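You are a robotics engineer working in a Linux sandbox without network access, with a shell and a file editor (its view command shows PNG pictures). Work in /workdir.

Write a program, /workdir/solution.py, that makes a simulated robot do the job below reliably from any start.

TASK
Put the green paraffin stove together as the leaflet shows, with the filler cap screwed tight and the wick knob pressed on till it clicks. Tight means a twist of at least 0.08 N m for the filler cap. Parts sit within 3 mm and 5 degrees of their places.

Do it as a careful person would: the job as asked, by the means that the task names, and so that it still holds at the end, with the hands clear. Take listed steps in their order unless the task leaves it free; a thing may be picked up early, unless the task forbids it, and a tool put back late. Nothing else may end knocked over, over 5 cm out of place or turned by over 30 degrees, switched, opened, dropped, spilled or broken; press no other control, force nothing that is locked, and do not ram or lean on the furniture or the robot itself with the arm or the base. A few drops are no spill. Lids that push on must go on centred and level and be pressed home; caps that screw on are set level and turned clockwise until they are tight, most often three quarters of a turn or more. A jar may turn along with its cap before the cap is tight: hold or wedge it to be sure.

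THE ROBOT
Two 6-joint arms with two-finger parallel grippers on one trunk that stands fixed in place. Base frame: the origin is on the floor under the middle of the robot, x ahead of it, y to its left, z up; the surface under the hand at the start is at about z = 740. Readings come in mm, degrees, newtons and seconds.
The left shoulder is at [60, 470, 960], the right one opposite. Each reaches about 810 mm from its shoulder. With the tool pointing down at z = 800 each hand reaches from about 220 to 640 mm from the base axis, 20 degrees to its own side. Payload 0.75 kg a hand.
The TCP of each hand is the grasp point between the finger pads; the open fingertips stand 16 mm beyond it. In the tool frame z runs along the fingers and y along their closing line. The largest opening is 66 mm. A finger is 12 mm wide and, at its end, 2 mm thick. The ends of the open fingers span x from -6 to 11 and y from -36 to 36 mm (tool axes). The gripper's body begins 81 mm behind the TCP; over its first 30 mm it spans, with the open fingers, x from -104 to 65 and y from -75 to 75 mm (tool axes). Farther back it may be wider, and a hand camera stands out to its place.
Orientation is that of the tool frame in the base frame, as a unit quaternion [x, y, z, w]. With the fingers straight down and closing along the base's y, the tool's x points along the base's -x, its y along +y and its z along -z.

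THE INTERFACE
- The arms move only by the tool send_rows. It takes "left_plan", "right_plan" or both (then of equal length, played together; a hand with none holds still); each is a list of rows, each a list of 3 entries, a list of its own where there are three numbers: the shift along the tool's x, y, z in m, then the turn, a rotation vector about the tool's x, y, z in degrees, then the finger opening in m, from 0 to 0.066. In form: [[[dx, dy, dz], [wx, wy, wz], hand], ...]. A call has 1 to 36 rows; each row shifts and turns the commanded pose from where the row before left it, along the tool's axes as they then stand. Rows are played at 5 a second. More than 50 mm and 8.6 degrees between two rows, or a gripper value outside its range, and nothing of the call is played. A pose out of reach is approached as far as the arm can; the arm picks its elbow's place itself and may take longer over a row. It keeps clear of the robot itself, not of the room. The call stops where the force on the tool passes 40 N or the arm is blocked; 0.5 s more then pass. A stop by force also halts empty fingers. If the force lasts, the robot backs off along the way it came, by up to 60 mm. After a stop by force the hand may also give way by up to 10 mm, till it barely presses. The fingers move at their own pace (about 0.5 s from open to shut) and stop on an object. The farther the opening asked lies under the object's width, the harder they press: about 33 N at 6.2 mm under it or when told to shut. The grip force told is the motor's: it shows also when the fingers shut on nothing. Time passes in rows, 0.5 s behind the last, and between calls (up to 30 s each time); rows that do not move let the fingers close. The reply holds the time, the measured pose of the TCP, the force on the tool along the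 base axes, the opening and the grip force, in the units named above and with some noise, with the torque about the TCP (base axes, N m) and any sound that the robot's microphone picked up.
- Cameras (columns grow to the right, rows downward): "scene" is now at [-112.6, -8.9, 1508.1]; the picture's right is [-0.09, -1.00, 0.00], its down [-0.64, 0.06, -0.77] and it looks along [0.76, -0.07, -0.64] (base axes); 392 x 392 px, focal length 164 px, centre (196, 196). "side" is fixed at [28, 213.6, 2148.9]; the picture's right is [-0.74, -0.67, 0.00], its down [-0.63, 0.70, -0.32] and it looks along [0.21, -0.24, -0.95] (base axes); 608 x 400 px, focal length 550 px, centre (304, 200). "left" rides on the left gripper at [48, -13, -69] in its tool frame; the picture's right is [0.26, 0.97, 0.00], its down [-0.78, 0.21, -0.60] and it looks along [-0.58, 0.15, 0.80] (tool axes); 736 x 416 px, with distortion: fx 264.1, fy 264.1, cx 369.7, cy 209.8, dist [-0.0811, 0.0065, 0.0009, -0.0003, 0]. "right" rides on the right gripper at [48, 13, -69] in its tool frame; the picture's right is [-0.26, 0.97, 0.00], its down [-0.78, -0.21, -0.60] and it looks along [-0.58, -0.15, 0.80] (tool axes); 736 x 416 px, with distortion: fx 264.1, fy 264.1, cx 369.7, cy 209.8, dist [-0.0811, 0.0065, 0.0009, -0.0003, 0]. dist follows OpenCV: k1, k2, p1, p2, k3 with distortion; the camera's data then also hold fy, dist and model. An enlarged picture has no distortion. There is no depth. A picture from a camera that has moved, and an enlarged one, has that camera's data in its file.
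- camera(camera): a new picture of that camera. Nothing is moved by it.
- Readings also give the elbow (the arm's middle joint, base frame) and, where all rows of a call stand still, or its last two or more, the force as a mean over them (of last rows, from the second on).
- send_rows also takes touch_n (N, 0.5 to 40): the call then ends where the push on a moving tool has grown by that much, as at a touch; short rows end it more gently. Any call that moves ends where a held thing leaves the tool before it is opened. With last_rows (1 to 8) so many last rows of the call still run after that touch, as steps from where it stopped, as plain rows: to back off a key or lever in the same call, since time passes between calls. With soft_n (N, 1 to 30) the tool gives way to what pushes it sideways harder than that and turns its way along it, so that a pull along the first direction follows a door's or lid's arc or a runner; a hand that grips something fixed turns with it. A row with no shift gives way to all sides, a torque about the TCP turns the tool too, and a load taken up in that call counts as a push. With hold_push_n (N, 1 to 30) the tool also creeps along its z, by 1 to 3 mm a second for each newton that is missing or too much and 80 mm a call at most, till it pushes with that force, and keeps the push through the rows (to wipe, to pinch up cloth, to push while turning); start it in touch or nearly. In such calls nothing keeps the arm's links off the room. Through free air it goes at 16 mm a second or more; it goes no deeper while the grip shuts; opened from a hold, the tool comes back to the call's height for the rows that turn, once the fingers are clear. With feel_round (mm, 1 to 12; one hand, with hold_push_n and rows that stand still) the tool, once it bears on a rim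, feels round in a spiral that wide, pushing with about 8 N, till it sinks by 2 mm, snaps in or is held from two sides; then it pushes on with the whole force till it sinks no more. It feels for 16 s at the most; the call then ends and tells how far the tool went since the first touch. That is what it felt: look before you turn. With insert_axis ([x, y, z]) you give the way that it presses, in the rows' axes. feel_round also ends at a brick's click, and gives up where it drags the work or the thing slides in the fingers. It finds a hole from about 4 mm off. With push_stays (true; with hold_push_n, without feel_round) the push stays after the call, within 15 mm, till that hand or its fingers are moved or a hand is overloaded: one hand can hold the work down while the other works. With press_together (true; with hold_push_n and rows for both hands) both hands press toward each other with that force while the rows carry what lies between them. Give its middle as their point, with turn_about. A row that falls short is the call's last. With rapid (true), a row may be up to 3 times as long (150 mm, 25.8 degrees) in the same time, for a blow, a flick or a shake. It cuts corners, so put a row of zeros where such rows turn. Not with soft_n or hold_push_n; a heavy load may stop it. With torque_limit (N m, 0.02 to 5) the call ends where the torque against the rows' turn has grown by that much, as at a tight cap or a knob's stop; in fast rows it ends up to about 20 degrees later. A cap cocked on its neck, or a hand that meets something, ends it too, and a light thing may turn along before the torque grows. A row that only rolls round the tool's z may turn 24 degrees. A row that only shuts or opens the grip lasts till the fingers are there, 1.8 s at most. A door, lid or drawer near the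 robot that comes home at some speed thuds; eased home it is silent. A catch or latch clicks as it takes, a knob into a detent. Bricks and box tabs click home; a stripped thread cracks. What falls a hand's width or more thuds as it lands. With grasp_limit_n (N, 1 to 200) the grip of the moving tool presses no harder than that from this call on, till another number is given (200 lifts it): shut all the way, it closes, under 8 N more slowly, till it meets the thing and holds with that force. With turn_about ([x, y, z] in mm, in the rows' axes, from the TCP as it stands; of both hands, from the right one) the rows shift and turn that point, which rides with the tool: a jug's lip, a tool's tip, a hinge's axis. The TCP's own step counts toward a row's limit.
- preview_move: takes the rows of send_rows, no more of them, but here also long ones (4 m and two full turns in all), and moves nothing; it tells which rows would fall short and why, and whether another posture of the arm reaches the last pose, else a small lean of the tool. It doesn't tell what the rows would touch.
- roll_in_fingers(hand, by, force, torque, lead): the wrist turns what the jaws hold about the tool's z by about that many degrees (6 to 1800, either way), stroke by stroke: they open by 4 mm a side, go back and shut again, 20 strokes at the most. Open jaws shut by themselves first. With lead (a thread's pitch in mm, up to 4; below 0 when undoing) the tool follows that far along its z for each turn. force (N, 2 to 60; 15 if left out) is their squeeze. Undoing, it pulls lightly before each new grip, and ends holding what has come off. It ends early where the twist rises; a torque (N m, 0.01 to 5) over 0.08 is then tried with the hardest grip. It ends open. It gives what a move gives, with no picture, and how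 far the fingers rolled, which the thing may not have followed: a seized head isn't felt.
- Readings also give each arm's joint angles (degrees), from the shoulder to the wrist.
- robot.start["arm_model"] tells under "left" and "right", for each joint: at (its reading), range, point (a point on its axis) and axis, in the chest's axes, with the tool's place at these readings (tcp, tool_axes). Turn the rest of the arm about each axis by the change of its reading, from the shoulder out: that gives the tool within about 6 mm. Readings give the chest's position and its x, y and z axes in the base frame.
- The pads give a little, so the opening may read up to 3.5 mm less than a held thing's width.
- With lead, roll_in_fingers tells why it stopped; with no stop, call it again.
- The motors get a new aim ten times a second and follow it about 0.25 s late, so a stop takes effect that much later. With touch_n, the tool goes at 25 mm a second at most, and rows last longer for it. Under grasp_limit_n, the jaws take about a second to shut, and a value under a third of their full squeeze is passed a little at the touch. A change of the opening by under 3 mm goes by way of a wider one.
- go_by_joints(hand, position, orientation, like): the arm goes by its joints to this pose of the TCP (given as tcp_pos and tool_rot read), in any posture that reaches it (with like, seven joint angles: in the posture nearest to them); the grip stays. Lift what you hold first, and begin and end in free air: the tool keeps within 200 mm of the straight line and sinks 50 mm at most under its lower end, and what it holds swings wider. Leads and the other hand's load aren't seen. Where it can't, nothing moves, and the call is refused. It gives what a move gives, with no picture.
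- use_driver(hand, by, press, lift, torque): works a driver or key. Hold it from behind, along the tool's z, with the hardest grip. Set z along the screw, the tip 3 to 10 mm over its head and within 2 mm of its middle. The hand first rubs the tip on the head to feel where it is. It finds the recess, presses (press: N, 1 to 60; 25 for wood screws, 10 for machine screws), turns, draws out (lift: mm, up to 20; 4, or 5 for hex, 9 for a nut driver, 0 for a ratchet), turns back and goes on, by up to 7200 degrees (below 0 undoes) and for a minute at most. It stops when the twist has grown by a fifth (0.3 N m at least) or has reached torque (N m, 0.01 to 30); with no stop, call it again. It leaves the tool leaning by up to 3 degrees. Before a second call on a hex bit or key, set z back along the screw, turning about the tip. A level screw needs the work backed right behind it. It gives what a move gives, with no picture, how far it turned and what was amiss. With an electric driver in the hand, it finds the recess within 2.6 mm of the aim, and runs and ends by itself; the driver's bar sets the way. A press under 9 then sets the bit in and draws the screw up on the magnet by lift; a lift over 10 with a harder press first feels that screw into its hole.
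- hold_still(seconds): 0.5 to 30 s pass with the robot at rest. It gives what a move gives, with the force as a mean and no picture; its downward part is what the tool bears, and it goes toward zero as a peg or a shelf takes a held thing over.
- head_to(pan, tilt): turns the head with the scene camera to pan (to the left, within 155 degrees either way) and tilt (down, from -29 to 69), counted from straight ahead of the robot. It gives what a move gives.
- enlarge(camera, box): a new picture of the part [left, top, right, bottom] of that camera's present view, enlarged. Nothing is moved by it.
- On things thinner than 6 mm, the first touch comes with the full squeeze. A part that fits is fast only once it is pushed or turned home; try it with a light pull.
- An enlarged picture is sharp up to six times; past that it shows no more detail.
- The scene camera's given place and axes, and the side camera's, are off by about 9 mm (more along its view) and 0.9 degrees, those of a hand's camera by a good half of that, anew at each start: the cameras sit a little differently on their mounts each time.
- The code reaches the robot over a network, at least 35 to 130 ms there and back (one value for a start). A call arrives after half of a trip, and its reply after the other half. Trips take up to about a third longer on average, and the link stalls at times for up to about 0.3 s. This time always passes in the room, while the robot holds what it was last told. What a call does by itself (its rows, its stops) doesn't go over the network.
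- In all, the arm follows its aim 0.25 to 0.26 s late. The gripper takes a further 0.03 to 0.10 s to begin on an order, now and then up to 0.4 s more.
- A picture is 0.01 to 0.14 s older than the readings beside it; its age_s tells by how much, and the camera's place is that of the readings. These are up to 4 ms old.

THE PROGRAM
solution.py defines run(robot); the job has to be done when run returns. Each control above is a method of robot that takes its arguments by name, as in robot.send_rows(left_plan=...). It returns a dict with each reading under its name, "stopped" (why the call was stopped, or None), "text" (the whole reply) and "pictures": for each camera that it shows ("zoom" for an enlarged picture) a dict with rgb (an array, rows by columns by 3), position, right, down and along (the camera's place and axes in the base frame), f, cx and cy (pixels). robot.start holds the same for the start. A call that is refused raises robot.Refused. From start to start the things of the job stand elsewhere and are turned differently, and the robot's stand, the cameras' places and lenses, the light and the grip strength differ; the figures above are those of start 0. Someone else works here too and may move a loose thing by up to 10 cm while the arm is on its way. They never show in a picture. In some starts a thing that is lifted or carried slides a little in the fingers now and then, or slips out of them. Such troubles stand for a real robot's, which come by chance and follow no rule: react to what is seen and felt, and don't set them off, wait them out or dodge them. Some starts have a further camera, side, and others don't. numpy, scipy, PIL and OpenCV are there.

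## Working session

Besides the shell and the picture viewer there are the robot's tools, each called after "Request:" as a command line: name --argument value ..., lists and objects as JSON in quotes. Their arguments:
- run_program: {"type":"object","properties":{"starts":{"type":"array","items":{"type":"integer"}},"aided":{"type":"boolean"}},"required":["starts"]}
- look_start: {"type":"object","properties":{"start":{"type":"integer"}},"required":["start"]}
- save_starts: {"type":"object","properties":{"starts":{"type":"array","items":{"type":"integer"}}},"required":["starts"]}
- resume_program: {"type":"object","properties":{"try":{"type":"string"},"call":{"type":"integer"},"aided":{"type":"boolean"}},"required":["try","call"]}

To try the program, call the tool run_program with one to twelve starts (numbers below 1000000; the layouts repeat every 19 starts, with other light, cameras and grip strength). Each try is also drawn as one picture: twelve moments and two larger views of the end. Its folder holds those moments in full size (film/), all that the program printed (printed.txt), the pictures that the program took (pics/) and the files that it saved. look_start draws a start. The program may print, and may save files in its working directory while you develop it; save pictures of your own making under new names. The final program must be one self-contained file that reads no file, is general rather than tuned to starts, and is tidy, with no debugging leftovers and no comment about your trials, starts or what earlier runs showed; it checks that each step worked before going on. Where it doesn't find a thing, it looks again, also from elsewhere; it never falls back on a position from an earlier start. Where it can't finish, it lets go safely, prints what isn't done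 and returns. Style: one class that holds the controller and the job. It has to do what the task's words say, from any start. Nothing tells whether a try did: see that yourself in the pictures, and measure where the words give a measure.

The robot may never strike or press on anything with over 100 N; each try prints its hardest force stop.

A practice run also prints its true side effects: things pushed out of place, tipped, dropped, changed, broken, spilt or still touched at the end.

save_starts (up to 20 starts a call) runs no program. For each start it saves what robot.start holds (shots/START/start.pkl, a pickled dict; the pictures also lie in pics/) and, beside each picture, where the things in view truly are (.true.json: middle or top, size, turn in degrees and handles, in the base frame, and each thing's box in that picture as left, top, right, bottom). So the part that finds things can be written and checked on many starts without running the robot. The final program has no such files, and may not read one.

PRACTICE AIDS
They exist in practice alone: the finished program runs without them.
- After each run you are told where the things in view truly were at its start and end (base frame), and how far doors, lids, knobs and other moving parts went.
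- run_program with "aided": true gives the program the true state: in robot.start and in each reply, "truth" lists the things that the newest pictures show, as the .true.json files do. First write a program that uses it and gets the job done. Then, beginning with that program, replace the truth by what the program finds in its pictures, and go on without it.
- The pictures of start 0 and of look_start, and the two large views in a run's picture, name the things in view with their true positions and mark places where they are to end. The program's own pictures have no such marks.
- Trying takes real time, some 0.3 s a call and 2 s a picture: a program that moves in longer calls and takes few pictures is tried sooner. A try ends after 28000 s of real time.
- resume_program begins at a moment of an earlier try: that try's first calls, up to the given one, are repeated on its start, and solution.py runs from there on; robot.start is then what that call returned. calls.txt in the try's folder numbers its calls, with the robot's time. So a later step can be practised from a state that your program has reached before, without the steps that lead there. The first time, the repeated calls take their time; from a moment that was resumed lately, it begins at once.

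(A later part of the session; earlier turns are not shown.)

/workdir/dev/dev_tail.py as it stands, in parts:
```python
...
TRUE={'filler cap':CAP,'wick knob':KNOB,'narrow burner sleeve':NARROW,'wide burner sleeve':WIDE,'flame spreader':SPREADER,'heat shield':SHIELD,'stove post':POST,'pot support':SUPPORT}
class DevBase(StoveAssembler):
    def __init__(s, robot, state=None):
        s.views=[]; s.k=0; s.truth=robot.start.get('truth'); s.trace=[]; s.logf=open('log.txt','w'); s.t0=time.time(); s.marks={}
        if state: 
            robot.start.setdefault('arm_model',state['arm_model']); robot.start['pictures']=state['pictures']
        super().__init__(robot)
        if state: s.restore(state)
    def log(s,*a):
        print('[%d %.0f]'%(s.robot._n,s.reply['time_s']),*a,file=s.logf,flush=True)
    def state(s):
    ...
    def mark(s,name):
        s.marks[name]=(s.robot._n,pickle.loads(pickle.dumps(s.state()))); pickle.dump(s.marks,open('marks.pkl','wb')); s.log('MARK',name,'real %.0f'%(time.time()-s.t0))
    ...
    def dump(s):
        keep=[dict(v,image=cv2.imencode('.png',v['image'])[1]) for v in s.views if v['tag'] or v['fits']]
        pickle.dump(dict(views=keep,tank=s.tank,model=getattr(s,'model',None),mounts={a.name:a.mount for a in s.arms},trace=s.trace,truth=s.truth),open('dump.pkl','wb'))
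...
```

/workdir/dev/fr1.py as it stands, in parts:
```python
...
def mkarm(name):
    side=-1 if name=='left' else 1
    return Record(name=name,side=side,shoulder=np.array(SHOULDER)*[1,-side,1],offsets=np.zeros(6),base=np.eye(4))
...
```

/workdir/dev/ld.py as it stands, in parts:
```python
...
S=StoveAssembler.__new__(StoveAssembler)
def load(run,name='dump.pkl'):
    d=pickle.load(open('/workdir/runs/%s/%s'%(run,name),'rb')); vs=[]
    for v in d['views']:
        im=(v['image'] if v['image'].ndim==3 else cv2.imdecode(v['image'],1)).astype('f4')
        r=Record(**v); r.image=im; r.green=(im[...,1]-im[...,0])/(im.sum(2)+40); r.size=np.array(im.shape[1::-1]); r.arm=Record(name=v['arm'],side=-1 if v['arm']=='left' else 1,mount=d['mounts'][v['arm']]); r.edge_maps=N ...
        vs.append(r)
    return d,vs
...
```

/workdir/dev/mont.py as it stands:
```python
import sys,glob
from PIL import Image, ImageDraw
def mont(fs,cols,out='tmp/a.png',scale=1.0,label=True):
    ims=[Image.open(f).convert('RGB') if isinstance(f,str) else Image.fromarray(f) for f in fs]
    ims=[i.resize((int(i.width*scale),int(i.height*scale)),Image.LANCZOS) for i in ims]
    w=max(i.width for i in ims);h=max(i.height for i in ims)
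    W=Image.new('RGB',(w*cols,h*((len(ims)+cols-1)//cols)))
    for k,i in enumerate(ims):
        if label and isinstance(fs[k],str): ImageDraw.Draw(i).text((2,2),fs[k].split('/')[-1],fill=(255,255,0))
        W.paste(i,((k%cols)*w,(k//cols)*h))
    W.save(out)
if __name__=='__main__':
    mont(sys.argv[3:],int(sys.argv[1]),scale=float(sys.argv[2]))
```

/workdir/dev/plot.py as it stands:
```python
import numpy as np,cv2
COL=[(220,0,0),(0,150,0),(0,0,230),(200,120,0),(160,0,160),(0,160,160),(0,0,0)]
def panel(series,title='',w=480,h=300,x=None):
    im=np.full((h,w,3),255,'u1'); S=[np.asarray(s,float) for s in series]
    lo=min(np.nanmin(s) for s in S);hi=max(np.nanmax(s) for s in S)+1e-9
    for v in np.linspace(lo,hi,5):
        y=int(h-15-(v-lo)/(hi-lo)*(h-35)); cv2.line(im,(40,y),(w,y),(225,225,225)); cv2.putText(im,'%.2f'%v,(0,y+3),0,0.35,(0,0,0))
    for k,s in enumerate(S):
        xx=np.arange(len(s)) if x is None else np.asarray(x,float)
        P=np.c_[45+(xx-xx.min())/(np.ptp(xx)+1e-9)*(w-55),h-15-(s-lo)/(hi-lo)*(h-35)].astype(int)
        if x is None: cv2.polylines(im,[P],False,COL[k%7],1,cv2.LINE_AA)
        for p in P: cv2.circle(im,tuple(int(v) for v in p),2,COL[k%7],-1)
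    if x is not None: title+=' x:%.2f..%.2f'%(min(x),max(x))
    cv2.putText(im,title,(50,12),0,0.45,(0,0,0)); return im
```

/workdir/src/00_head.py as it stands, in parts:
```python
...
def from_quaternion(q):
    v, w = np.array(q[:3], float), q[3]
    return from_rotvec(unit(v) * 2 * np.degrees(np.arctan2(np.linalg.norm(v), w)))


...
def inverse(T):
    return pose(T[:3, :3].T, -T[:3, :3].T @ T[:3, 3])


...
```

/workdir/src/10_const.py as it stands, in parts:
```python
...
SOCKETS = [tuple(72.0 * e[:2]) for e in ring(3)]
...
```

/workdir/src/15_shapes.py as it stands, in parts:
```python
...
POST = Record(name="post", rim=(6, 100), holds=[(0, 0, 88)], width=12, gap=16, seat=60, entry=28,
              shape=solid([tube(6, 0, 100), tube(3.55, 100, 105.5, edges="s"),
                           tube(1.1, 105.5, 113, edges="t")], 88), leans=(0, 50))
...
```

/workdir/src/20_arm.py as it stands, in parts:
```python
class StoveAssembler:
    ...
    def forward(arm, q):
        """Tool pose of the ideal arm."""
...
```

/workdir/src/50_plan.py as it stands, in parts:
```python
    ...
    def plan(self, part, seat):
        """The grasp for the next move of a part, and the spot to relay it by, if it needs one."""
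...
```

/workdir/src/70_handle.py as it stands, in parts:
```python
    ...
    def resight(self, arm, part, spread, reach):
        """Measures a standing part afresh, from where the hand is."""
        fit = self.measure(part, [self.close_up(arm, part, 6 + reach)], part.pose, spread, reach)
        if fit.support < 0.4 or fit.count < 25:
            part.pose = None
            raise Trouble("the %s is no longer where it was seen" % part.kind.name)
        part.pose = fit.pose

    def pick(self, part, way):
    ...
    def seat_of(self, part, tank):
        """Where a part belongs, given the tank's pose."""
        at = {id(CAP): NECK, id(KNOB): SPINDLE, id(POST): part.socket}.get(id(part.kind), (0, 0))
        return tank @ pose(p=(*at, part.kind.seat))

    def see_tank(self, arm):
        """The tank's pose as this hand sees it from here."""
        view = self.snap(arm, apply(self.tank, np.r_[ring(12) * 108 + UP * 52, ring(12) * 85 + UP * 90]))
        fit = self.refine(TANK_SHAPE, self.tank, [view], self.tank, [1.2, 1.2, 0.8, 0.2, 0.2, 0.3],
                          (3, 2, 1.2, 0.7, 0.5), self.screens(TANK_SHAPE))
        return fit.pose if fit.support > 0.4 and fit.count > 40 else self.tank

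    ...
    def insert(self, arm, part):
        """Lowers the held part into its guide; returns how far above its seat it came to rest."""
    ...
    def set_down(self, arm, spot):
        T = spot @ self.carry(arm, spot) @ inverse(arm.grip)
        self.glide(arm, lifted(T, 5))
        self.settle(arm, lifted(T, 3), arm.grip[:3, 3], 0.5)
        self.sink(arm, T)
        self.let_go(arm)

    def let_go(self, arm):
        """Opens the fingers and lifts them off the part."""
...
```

```bash
cd /workdir; python3 - <<'E'
exec(open('dev/fr1.py').read().split("if __name__")[0])
from plot import panel
import inspect; print(inspect.getsource(panel))
np.set_printoptions(precision=2,suppress=True,linewidth=200,sign=' ',floatmode='fixed')
L=pickle.load(open('runs/012_start3/L.pkl','rb'))
k=0; c0=L[0]['arms'][k]['cmd']
for e in L[1:68:2]+L[68:]:
    a=e['arms'][k]; b=e['arms'][1]; r=lambda a,n:(np.linalg.norm(np.array(a['p'])-200*from_quaternion(a['rot'])[:,2]-mkarm(n).shoulder)-np.linalg.norm((lambda T:T[:3,3]-200*T[:3,2])(S.forward(mkarm(n),a['cmd']))-mkarm(n).shoulder))
    print(e['tag'][:5],(a['cmd']-c0)[1:2],'rawlag',np.round(a['raw']-a['cmd'],2),'span err L %.2f R %.2f'%(r(a,'left'),r(b,'right')))
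E
```

```text
def panel(series,title='',w=480,h=300,x=None):
    im=np.full((h,w,3),255,'u1'); S=[np.asarray(s,float) for s in series]
    lo=min(np.nanmin(s) for s in S);hi=max(np.nanmax(s) for s in S)+1e-9
    for v in np.linspace(lo,hi,5):
        y=int(h-15-(v-lo)/(hi-lo)*(h-35)); cv2.line(im,(40,y),(w,y),(225,225,225)); cv2.putText(im,'%.2f'%v,(0,y+3),0,0.35,(0,0,0))
    for k,s in enumerate(S):
        xx=np.arange(len(s)) if x is None else np.asarray(x,float)
        P=np.c_[45+(xx-xx.min())/(np.ptp(xx)+1e-9)*(w-55),h-15-(s-lo)/(hi-lo)*(h-35)].astype(int)
        if x is None: cv2.polylines(im,[P],False,COL[k%7],1,cv2.LINE_AA)
        for p in P: cv2.circle(im,tuple(int(v) for v in p),2,COL[k%7],-1)
    if x is not None: title+=' x:%.2f..%.2f'%(min(x),max(x))
    cv2.putText(im,title,(50,12),0,0.45,(0,0,0)); return im

rest [ 0.00] rawlag [ 0.40 -0.30  1.00  0.00  0.00  0.30] span err L -3.15 R -0.82
creep [ 0.35] rawlag [ 0.30 -0.15  0.72 -0.15  0.25  0.15] span err L -2.21 R -0.77
creep [ 0.70] rawlag [ 0.00  0.00  0.54  0.00  0.30 -0.20] span err L -1.76 R -0.55
creep [ 1.05] rawlag [-0.00  0.05  0.26 -0.05  0.25 -0.25] span err L -0.65 R -0.54
creep [ 1.40] rawlag [ 0.00 -0.00  0.08 -0.20  0.10  0.20] span err L -0.49 R -0.40
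creep [ 1.75] rawlag [ 0.00 -0.05  0.20  0.05 -0.05  0.05] span err L -0.63 R -0.44
creep [ 2.10] rawlag [ 0.00 -0.10  0.22 -0.10 -0.20  0.00] span err L -0.61 R -0.38
creep [ 2.45] rawlag [ 0.10 -0.05  0.14 -0.25 -0.15 -0.05] span err L -0.46 R -1.00
creep [ 2.80] rawlag [ 0.10  0.20  0.16  0.00 -0.10  0.00] span err L -0.41 R -0.77
creep [ 3.15] rawlag [ 0.00  0.25 -0.02 -0.15 -0.05 -0.15] span err L 0.24 R -1.01
creep [ 3.50] rawlag [ 0.00  0.20  0.20 -0.20 -0.20 -0.30] span err L -0.66 R -1.66
creep [ 3.85] rawlag [ 0.00  0.15  0.12 -0.35 -0.25  0.05] span err L -0.28 R -1.61
creep [ 3.50] rawlag [ 0.10  0.50  0.30  0.00 -0.10  0.10] span err L -1.06 R -1.01
creep [ 3.15] rawlag [ 0.10  0.85  0.58 -0.15  0.05  0.25] span err L -2.16 R -1.42
creep [ 2.80] rawlag [ 0.20  1.20  0.66  0.00  0.20  0.30] span err L -2.35 R -1.01
creep [ 2.45] rawlag [ 0.10  1.55  0.64  0.15  0.15 -0.05] span err L -2.04 R -0.81
creep [ 2.10] rawlag [ 0.10  1.90  0.72  0.30  0.30  0.10] span err L -2.41 R -0.66
creep [ 1.75] rawlag [ 0.00  2.15  0.70  0.25  0.25  0.25] span err L -2.07 R -1.16
creep [ 1.40] rawlag [ 0.00  2.20  0.78  0.10  0.10  0.00] span err L -2.62 R -0.30
creep [ 1.05] rawlag [ 0.10  2.35  0.56  0.15  0.25  0.15] span err L -1.99 R -0.59
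creep [ 0.70] rawlag [ 0.20  2.40  0.54  0.10  0.30  0.30] span err L -1.79 R -0.29
creep [ 0.35] rawlag [ 0.10  2.55  0.52  0.05  0.35 -0.05] span err L -1.49 R -0.71
creep [ 0.00] rawlag [ 0.20  2.20  0.60  0.00  0.10  0.10] span err L -2.13 R -0.99
creep [ 0.35] rawlag [ 0.10  1.75  0.42 -0.15  0.05 -0.05] span err L -1.52 R -0.48
creep [ 0.70] rawlag [-0.00  1.40  0.24 -0.20 -0.10 -0.20] span err L -1.13 R -0.24
creep [ 1.05] rawlag [-0.10  1.05  0.36 -0.25 -0.25 -0.35] span err L -1.00 R 0.66
creep [ 1.40] rawlag [-0.20  0.70  0.18 -0.10 -0.30 -0.10] span err L -0.62 R 0.30
creep [ 1.75] rawlag [-0.10  0.35  0.10 -0.25 -0.25 -0.05] span err L -0.61 R -0.80
creep [ 2.10] rawlag [ 0.00 -0.00  0.42  0.00 -0.30 -0.10] span err L -1.16 R 0.08
creep [ 2.45] rawlag [ 0.10  0.05  0.24 -0.15 -0.25 -0.05] span err L -0.74 R 0.14
creep [ 2.80] rawlag [ 0.20  0.10  0.26 -0.30 -0.20 -0.20] span err L -0.66 R -0.33
creep [ 3.15] rawlag [ 0.10  0.05  0.28  0.05 -0.35 -0.15] span err L -0.99 R -0.14
creep [ 3.50] rawlag [ 0.10 -0.00  0.20 -0.10 -0.30 -0.30] span err L -0.65 R -0.42
creep [ 3.85] rawlag [ 0.10 -0.05  0.52 -0.25 -0.35  0.05] span err L -1.81 R -0.33
move2 [-0.65] rawlag [ 0.20  1.95  1.52  0.25 -0.65  0.25] span err L -4.58 R -1.29
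creep [-0.65] rawlag [ 0.20  1.95  1.42  0.25 -0.65  0.25] span err L -4.40 R -1.36
creep [-0.65] rawlag [ 0.20  1.85  1.42  0.25 -0.65  0.25] span err L -4.13 R -1.29
move2 [ 3.85] rawlag [-0.10 -0.05  0.52 -0.45 -0.25 -0.25] span err L -1.51 R -3.10
creep [ 3.85] rawlag [-0.10  0.05  0.62 -0.35 -0.25 -0.25] span err L -2.13 R -3.57
creep [ 3.85] rawlag [-0.10  0.15  0.72 -0.25 -0.35 -0.25] span err L -2.09 R -3.60
move6 [-0.65] rawlag [ 0.10  2.25  0.72  0.05 -0.25  0.35] span err L -2.66 R -2.32
creep [-0.65] rawlag [ 0.10  2.25  0.72 -0.05 -0.25  0.35] span err L -2.41 R -2.62
creep [-0.65] rawlag [ 0.10  2.15  0.62 -0.05 -0.25  0.35] span err L -2.02 R -2.74
move6 [ 3.85] rawlag [-0.10 -0.05  0.32 -0.25 -0.05 -0.45] span err L -0.84 R 0.32
creep [ 3.85] rawlag [-0.10 -0.05  0.32 -0.25 -0.05 -0.45] span err L -1.13 R 0.59
creep [ 3.85] rawlag [-0.10 -0.05  0.42 -0.25 -0.05 -0.45] span err L -1.49 R 0.33
move2 [ 0.85] rawlag [-0.10  2.05  0.72  0.25 -0.15 -0.05] span err L -2.35 R -0.90
creep [ 0.85] rawlag [-0.10  2.05  0.62  0.25 -0.05 -0.15] span err L -2.01 R -0.92
creep [ 0.85] rawlag [-0.10  1.95  0.52  0.25 -0.05 -0.15] span err L -1.73 R -0.96
move2 [ 3.85] rawlag [-0.10  0.25 -0.48 -0.25  0.55 -0.35] span err L 1.41 R -0.04
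creep [ 3.85] rawlag [-0.10  0.45 -0.28  0.05  0.45 -0.25] span err L 0.79 R -0.14
creep [ 3.85] rawlag [-0.10  0.45 -0.28  0.05  0.45 -0.25] span err L 0.89 R -0.01
```

```bash
cd /workdir; python3 - <<'E'
p='/workdir/dev/dev_tail.py'; s=open(p).read()
s=s.replace('''class DevBase(''','''class Counted:
    def __init__(s,robot,n=0): s.r=robot; s.calls=n; s.start=dict(robot.start); s.Refused=robot.Refused
    def __getattr__(s,k):
        def f(**a):
            r=getattr(s.r,k)(**a); s.calls+=1; return r
        return f
class DevBase(''')
s=s.replace('s.robot._n','s.robot.calls')
s=s.replace('''        if state: 
            robot.start.setdefault('arm_model',state['arm_model']); robot.start['pictures']=state['pictures']
''','''        robot=Counted(robot,CALL if state else 0)
        if state:
            robot.start=dict(robot.hold_still(seconds=0.5),arm_model=state['arm_model'],pictures=state['pictures'])
''')
open(p,'w').write(s)
p='/workdir/dev/res.py'; s=open(p).read()
s=s.replace('''n,st=pickle.load(open('/workdir/runs/%s/marks.pkl'%run,'rb'))[mark]''','''n,st=pickle.load(open('/workdir/runs/%s/marks.pkl'%run,'rb'))[mark]; n-=run.startswith('010')''')
s=s.replace('''MARK=%r\\n"%(base64.b64encode(zlib.compress(pickle.dumps(st))),mark))''','''MARK=%r; CALL=%d\\n"%(base64.b64encode(zlib.compress(pickle.dumps(st))),mark,n))''')
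open(p,'w').write(s)
E
cat > dev/e4.py <<'E'
def rolltext(R): return [l for l in R['text'].split('\n') if not l.startswith(('left_','right_','chest','head'))]
def run(robot):
    s=DevBase(robot,STATE)
    try:
        s.drawing=1; s.verbose=1
        posts=[p for p in s.parts if p.kind is POST]
        for p,at in zip(posts,SOCKETS): p.socket=at
        for i,part in enumerate(s.parts):
            if i<int(''.join(c for c in MARK if c.isdigit()) or 0): continue
            s.mark('part%d'%i)
            while True:
                way,spot=s.plan(part,s.seat_of(part,s.tank)); arm=way.arm
                s.log('PLAN',part.kind.name,arm.name,way.hold,way.lean,way.heading,None if spot is None else spot[:3,3])
                s.pick(part,way); s.log('picked width',s.reply[arm.name+'_gripper_width'],s.reply[arm.name+'_grasp_force']); s.mark('held%d'%i)
                if spot is None: break
                s.set_down(arm,spot); part.relays+=1
            above=s.insert(arm,part); s.log('ABOVE',above); print(part.kind.name,'above %.1f'%above); s.mark('in%d'%i)
            s.let_go(arm)
            s.resight(arm,part,[3,3,3,2,2,3],4); s.log('final',(inverse(s.see_tank(arm))@part.pose)[:3,3])
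    except Exception: print(traceback.format_exc()[-700:])
    s.dump()
E
python3 dev/res.py 010_start3 survey dev/e4.py
```

```text
call 74
```

Request:
resume_program --try "010_start3" --call 74 --aided true

```text
start 3: the program ran to its end; ended at 204 s after 11 calls; force stops 0; side effects: none; picture: runs/013_start3/film.png
truly, at the start (base frame, mm): narrow burner sleeve middle [570.0, 147.0, 791.0], turned 177.0 degrees; wide burner sleeve middle [307.0, 249.0, 789.0], turned 1.0 degrees; flame spreader middle [429.0, -161.0, 764.0], turned 108.0 degrees; heat shield middle [567.0, -140.0, 791.0], turned 171.0 degrees; stove post middle [330.0, -245.0, 808.0], turned -90.0 degrees; stove post middle [385.0, -245.0, 808.0], turned -90.0 degrees; stove post middle [440.0, -245.0, 808.0], turned -90.0 degrees; pot support middle [509.0, 374.0, 763.0], turned -56.0 degrees; filler cap middle [360.0, -129.0, 759.0], turned 96.0 degrees; wick knob middle [521.0, -236.0, 761.0], turned 94.0 degrees; stove tank middle [425.0, 70.0, 796.0], turned -90.0 degrees; stove work board middle [445.0, 70.0, 756.0], turned -90.0 degrees
truly, at the end (base frame, mm): narrow burner sleeve middle [570.0, 147.0, 791.0], turned 177.0 degrees; wide burner sleeve middle [307.0, 249.0, 789.0], turned 1.0 degrees; flame spreader middle [429.0, -161.0, 764.0], turned 108.0 degrees; heat shield middle [567.0, -140.0, 791.0], turned 171.0 degrees; stove post middle [330.0, -245.0, 808.0], turned -90.0 degrees; stove post middle [385.0, -245.0, 808.0], turned -90.0 degrees; stove post middle [440.0, -245.0, 808.0], turned -90.0 degrees; pot support middle [509.0, 374.0, 763.0], turned -56.0 degrees; filler cap middle [396.0, -89.0, 759.0], turned 100.0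 degrees; wick knob middle [521.0, -236.0, 761.0], turned 94.0 degrees; stove tank middle [425.0, 70.0, 796.0], turned -90.0 degrees; stove work board middle [445.0, 70.0, 756.0], turned -90.0 degrees; stove leaflet middle [773.0, 36.0, 873.0], turned -90.0 degrees
Traceback (most recent call last):
  File "solution.py", line 1199, in run
    s.pick(part,way); s.log('picked width',s.reply[arm.name+'_gripper_width'],s.reply[arm.name+'_grasp_force']); s.mark('held%d'%i)
    ~~~~~~^^^^^^^^^^
  File "solution.py", line 999, in pick
    self.resight(arm, part, [1.2, 1.2, 1, 0.4, 0.4, 1], 2)
    ~~~~~~~~~~~~^^^^^^^^^^^^^^^^^^^^^^^^^^^^^^^^^^^^^^^^^^
  File "solution.py", line 979, in resight
    raise Trouble("the %s is no longer where it was seen" % part.kind.name)
<run_path>.Trouble: the filler cap is no longer where it was seen
```

```bash
cd /workdir; cut -c1-170 runs/013_start3/log.txt; python3 dev/mont.py 2 0.7 runs/013_start3/o*.jpg
```

```text
wall 18:00:53
[75 188] MARK part0 real 1
[75 188] PLAN filler cap right (0, 0, 7) 0 312 [303.04  -6.46 751.5 ]
[78 197] fit CAP pic 78 sup 0.63/73 d [ 0.11  0.71  0.23  0.   -0.03 -0.  ] tilt 0.0
[80 199]   step miss [0.66 0.97 1.96] lag [ 0.01  0.05  0.31 -0.35  0.36  0.45]
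[81 201]   step miss [0.11 0.68 0.39] lag [-0.01  0.06  0.17 -0.18  0.39  0.34]
[82 202]   step miss [0.06 0.28 0.25] lag [ 0.04  0.05  0.12 -0.17  0.42  0.31]
[83 203]   step miss [-0.11  0.27 -0.8 ] lag [ 0.11  0.14  0.14 -0.1   0.27  0.04]
[84 204]   step miss [-0.72 -0.18  0.95] lag [ 0.21 -0.07  0.32 -0.08  0.29 -0.15]
[85 204] fit CAP pic 85 sup 0.04/73 d [ 0.12 -0.05  0.02 -0.    0.    0.  ] tilt 0.0
```

View /workdir/tmp/a.png

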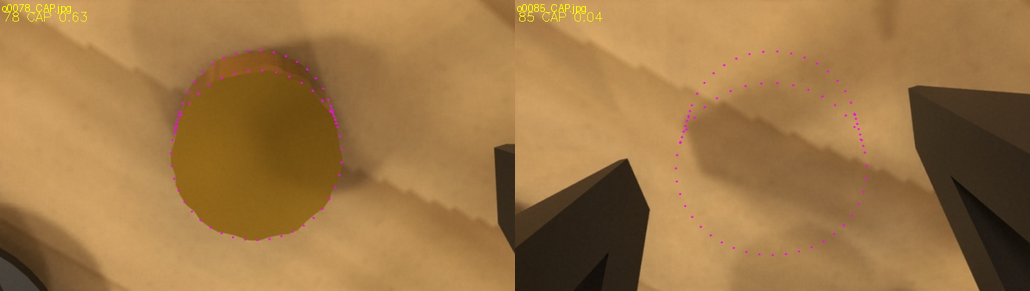

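```bash
cd /workdir; ls; ls src dev runs; wc -l src/*.py dev/*.py; cat src/00_head.py src/10_const.py src/15_shapes.py
```

```text
dev
pics
runs
shots
solution.py
src
start0
tmp
dev:
base.py
cal1.py
cal2.py
dev_tail.py
e1.py
e2.py
e3.py
e4.py
f1.py
f2.py
fitlib.py
fr1.py
kin.py
ld.py
m1.py
m2.py
m3.py
mk.sh
mont.py
mv.py
plot.py
res.py
t1.py
tank1.py
tank2.py
tank3.py
tankfit.py

runs:
002_start3
003_start3
004_start3
005_start0
005_start1
005_start12
006_start3
007_start3
008_start3
009_start0
009_start3
009_start9
010_start3
011_start3
012_start3
013_start3

src:
00_head.py
10_const.py
15_shapes.py
20_arm.py
30_see.py
40_cal.py
50_plan.py
60_find.py
70_handle.py
    92 src/00_head.py
    27 src/10_const.py
    74 src/15_shapes.py
   211 src/20_arm.py
   172 src/30_see.py
   134 src/40_cal.py
   189 src/50_plan.py
    65 src/60_find.py
   140 src/70_handle.py
    60 dev/base.py
   102 dev/cal1.py
   125 dev/cal2.py
    78 dev/dev_tail.py
    29 dev/e1.py
    22 dev/e2.py
    25 dev/e3.py
    21 dev/e4.py
    15 dev/f1.py
    31 dev/f2.py
    26 dev/fitlib.py
    24 dev/fr1.py
    22 dev/kin.py
    23 dev/ld.py
    25 dev/m1.py
    16 dev/m2.py
    10 dev/m3.py
    13 dev/mont.py
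    15 dev/mv.py
    14 dev/plot.py
     6 dev/res.py
     8 dev/t1.py
    30 dev/tank1.py
    44 dev/tank2.py
    46 dev/tank3.py
    62 dev/tankfit.py
  1996 total
"""Assembles the paraffin wick stove in the order of its leaflet.

Lengths are in mm and angles in degrees; poses are 4 x 4 matrices in the base frame.
The arms first calibrate themselves on the tank.  Each part is then found with a hand
camera, measured again in the fingers, lowered onto its seat and looked at once more.
"""
from types import SimpleNamespace as Record

import cv2
import numpy as np

UP = np.array([0.0, 0.0, 1.0])


def turn(axis, angle):
    """Rotation about the x, y or z axis (0, 1, 2)."""
    c, s = np.cos(np.radians(angle)), np.sin(np.radians(angle))
    i, j = (axis + 1) % 3, (axis + 2) % 3
    R = np.eye(3)
    R[i, i], R[j, j], R[j, i], R[i, j] = c, c, s, -s
    return R


def from_rotvec(w):
    return cv2.Rodrigues(np.radians(np.array(w, float)))[0]


def to_rotvec(R):
    w = np.array([R[2, 1] - R[1, 2], R[0, 2] - R[2, 0], R[1, 0] - R[0, 1]]) / 2
    sine = np.linalg.norm(w)
    return np.degrees(w * np.arctan2(sine, (np.trace(R) - 1) / 2) / max(sine, 1e-12))


def from_quaternion(q):
    v, w = np.array(q[:3], float), q[3]
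    return from_rotvec(unit(v) * 2 * np.degrees(np.arctan2(np.linalg.norm(v), w)))


def unit(v):
    return v / np.maximum(np.linalg.norm(v, axis=-1, keepdims=True), 1e-12)


def angle_between(a, b):
    return np.degrees(np.arctan2(np.linalg.norm(np.cross(a, b)), np.dot(a, b)))


def swing(a, b):
    """The smallest rotation that takes direction a to direction b."""
    return from_rotvec(unit(np.cross(a, b)) * angle_between(a, b))


def pose(R=None, p=(0, 0, 0)):
    T = np.eye(4)
    T[:3, 3] = p
    if R is not None:
        T[:3, :3] = R
    return T


def inverse(T):
    return pose(T[:3, :3].T, -T[:3, :3].T @ T[:3, 3])


def apply(T, points):
    return np.asarray(points, float) @ T[:3, :3].T + T[:3, 3]


def nudge(d):
    """Pose from a shift and a rotation vector."""
    return pose(from_rotvec(d[3:]), d[:3])


def difference(A, B):
    """The nudge that takes A to B, in A's axes."""
    D = inverse(A) @ B
    return np.r_[D[:3, 3], to_rotvec(D[:3, :3])]


def lifted(T, height):
    return pose(p=UP * height) @ T


def ring(count, phase=0.0):
    a = np.radians(phase) + np.arange(count) * 2 * np.pi / count
    return np.c_[np.cos(a), np.sin(a), np.zeros(count)]


def tube(radius, low, high, bore=0.0, at=(0.0, 0.0), edges="ts"):
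    """An upright cylinder; edges names those to look for: top, inner top, bottom, sides."""
    return Record(radius=radius, low=low, high=high, bore=bore, at=np.r_[at, 0.0], edges=edges)


# The arm: link lengths, usable joint ranges, and the joints' stiffness in N m per degree.
SHOULDER, UPPER_ARM, FOREARM, WRIST = (60.0, 470.0, 960.0), (59.55, 0.0, 300.0), 300.0, 200.0
TOOL_AXES = np.array([[0.0, 0, 1], [0, 1, 0], [-1, 0, 0]])
TOOL_DOWN = np.diag([-1.0, 1, -1])
JOINT_LOW = np.array([-60.0, -70, 24, -110, 16, -168])
JOINT_HIGH = np.array([110.0, 66, 150, 110, 112, 168])
JOINT_STIFFNESS = np.radians([43.0, 265, 227, 10, 37, 10.4])
PARKED = np.array([5.0, -25, 105, 0, 95, 5])
FULL_OPENING, NARROW_GAP = 66.0, 7.0
TRAVEL_ROOM, RELAY_COST = 26.0, 18.0

# The tank, from the middle of its foot; x points from the filler neck to the far socket.
NECK, SPINDLE = (-81.6, 1.3), (41.5, -71.9)
SOCKETS = [tuple(72.0 * e[:2]) for e in ring(3)]
TANK = [tube(104.0, 0, 54, edges="t"), tube(96.0, 54, 60, edges=""),
        tube(52.0, 60, 66, edges="t"), tube(45.0, 66, 74, edges="t"),
        tube(25.5, 74, 81, 22.5, edges="ti"),
        tube(11.5, 60, 74, 9.1, NECK, "ti"),
        tube(8.1, 60, 66, 0, SPINDLE, "t"), tube(3.0, 66, 80, 0, SPINDLE, "")]
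TANK += [tube(10.5, 60, 88, 7.3, at, "ti") for at in SOCKETS]
BOARD, BOARD_THICKNESS = ((-150.0, 190.0), (-360.0, 360.0)), 12.0


class Trouble(Exception):
    """A step that can't be done or didn't work."""




def solid(tubes, pivot, lines=()):
    return Record(tubes=tubes, pivot=UP * pivot, lines=[np.array(line, float) for line in lines])


TANK_SHAPE = solid(TANK, 70)
FINS = [turn(2, angle) for angle in (60, 180, 300)]

# The kinds of parts, from the middle of their undersides.  rim: radius and height of the circle
# to find them by.  holds: where the fingertips go.  width: what lies between the fingers.
# seat: height in the tank's frame.  entry: height over the seat where the part meets its guide.
CAP = Record(name="filler cap", shape=solid([tube(14.9, 0, 15, edges="tsb")], 10), rim=(14.9, 15),
             holds=[(0, 0, 7)], width=29.6, gap=16, seat=62, entry=12, leans=(0, 45))
KNOB = Record(name="wick knob", shape=solid([tube(11.8, 0, 19, edges="tsb")], 12), rim=(11.8, 19),
              holds=[(0, 0, 10)], width=23.6, gap=16, seat=66, entry=14, leans=(0, 45))
NARROW = Record(name="narrow sleeve", shape=solid([tube(21.05, 0, 78, 18.7, edges="tisb")], 60),
                rim=(21.05, 78), holds=[(0, 0, 66)], width=42, gap=16, seat=74, entry=7, leans=(0, 45))
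WIDE = Record(name="wide sleeve", shape=solid([tube(29.8, 0, 74, 27.7, edges="tisb")], 60),
              rim=(29.8, 74), holds=[(0, 0, 63)], width=59.6, gap=6.4, seat=74, entry=7, leans=(0, 45))
SPREADER = Record(name="flame spreader", rim=(24.5, 11), holds=[(0, 0, 18)], width=14.1, gap=16,
                  shape=solid([tube(17, 0, 8, edges=""), tube(24.5, 8, 11, edges="t"),
                               tube(7.05, 11, 23), tube(4.9, 23, 25, edges="t")], 15),
                  seat=144, entry=8, leans=(0, 45))
SHIELD = Record(name="heat shield", shape=solid([tube(48.2, 0, 78, 46.5, edges="tisb")], 65),
                rim=(48.2, 78), holds=[(0, 47.2, 69), (0, -47.2, 69)], width=2.2, gap=16,
                seat=66, entry=8, leans=(0, 45))
POST = Record(name="post", rim=(6, 100), holds=[(0, 0, 88)], width=12, gap=16, seat=60, entry=28,
              shape=solid([tube(6, 0, 100), tube(3.55, 100, 105.5, edges="s"),
                           tube(1.1, 105.5, 113, edges="t")], 88), leans=(0, 50))
SUPPORT = Record(name="pot support", rim=(88, 2.6), holds=[(40, 0, 12), (-40, 0, 12)], width=6, gap=16,
                 shape=solid([tube(88, 0, 2.6, 39.2, edges="ti")]
                             + [tube(4.3, 0, 2.6, at=at, edges="t") for at in SOCKETS]
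                             + [tube(2.9, 2.6, 22.7, at=r * R[:2, 0], edges="")
                                for R in FINS for r in range(36, 81, 4)], 10,
                             [(R @ [35, y, 23], R @ [80, y, 23]) for R in FINS for y in (-3, 3)]),
                 seat=160, entry=13, leans=(0, 45))
HOLDERS = [(-95.0, -315.0), (-40.0, -315.0), (15.0, -315.0)]

# The hand, in the tool's axes.  A finger is a wedge, given as half spaces (normal, offset)
# from its inner face; PAD is the point of the fingertips that bears on a part.
FINGERTIP, PAD = 16.7, np.array([3.0, 0.0, 14.5])
FINGER_FACES = np.array([[0, 0, 1, 17.2], [0, -1, -0.1, -1.3], [0, 1, 0.43, 9.9], [0, 1, 0, 25.0],
                         [1, 0, 0.2, 12.3], [-1, 0, 0.36, 8.1], [0, 0, -1, 72.0]])


def finger_point(across, outward, back, side=1, opening=0.0):
    """A point on a finger, this far back from its tip; across and outward run from 0 to 1."""
    x = (1 - across) * (-1.5 - 0.36 * back) + across * (8.37 + 0.2 * back)
    y = (1 - outward) * 0.1 * back + outward * min(2.13 + 0.43 * back, 24)
    return np.array([x, side * (opening / 2 + y), FINGERTIP - back])


def finger_shape(opening):
    """The edges of the fingers that their own camera sees."""
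    ends = [((0.15, 0, 0), (0.85, 0, 0)), ((0, 0, 1), (0, 0, 26)), ((1, 1, 1), (1, 1, 26))]
    return solid([], FINGERTIP, [[finger_point(*end, side, opening) for end in line]
                                 for line in ends for side in (-1, 1)])


def block(x, y, z, step=1000.0):
    """Points on the faces of a box."""
    axes = [np.linspace(a, b, int((b - a) / step) + 2) for a, b in (x, y, z)]
    grid = np.stack(np.meshgrid(*axes), -1).reshape(-1, 3)
    return grid[np.any((grid == grid.min(0)) | (grid == grid.max(0)), axis=1)]


FINGER_POINTS = np.array([finger_point(across, outward, back, side) for side in (-1, 1)
                          for back in (0, 5, 10, 16, 23, 31, 40, 50, 62, 75)
                          for across in np.linspace(0, 1, 3 + back // 22) for outward in (0, 1)])
BODY_POINTS = np.concatenate([block((-22, 22), (-76, 76), (-102, -70), 17),
                              block((22, 63), (-26, 26), (-96, -68), 15),
                              block((-112, -40), (-26, 26), (-135, -90), 19),
                              block((-38, 34), (-32, 32), (-225, -102), 28)])
```

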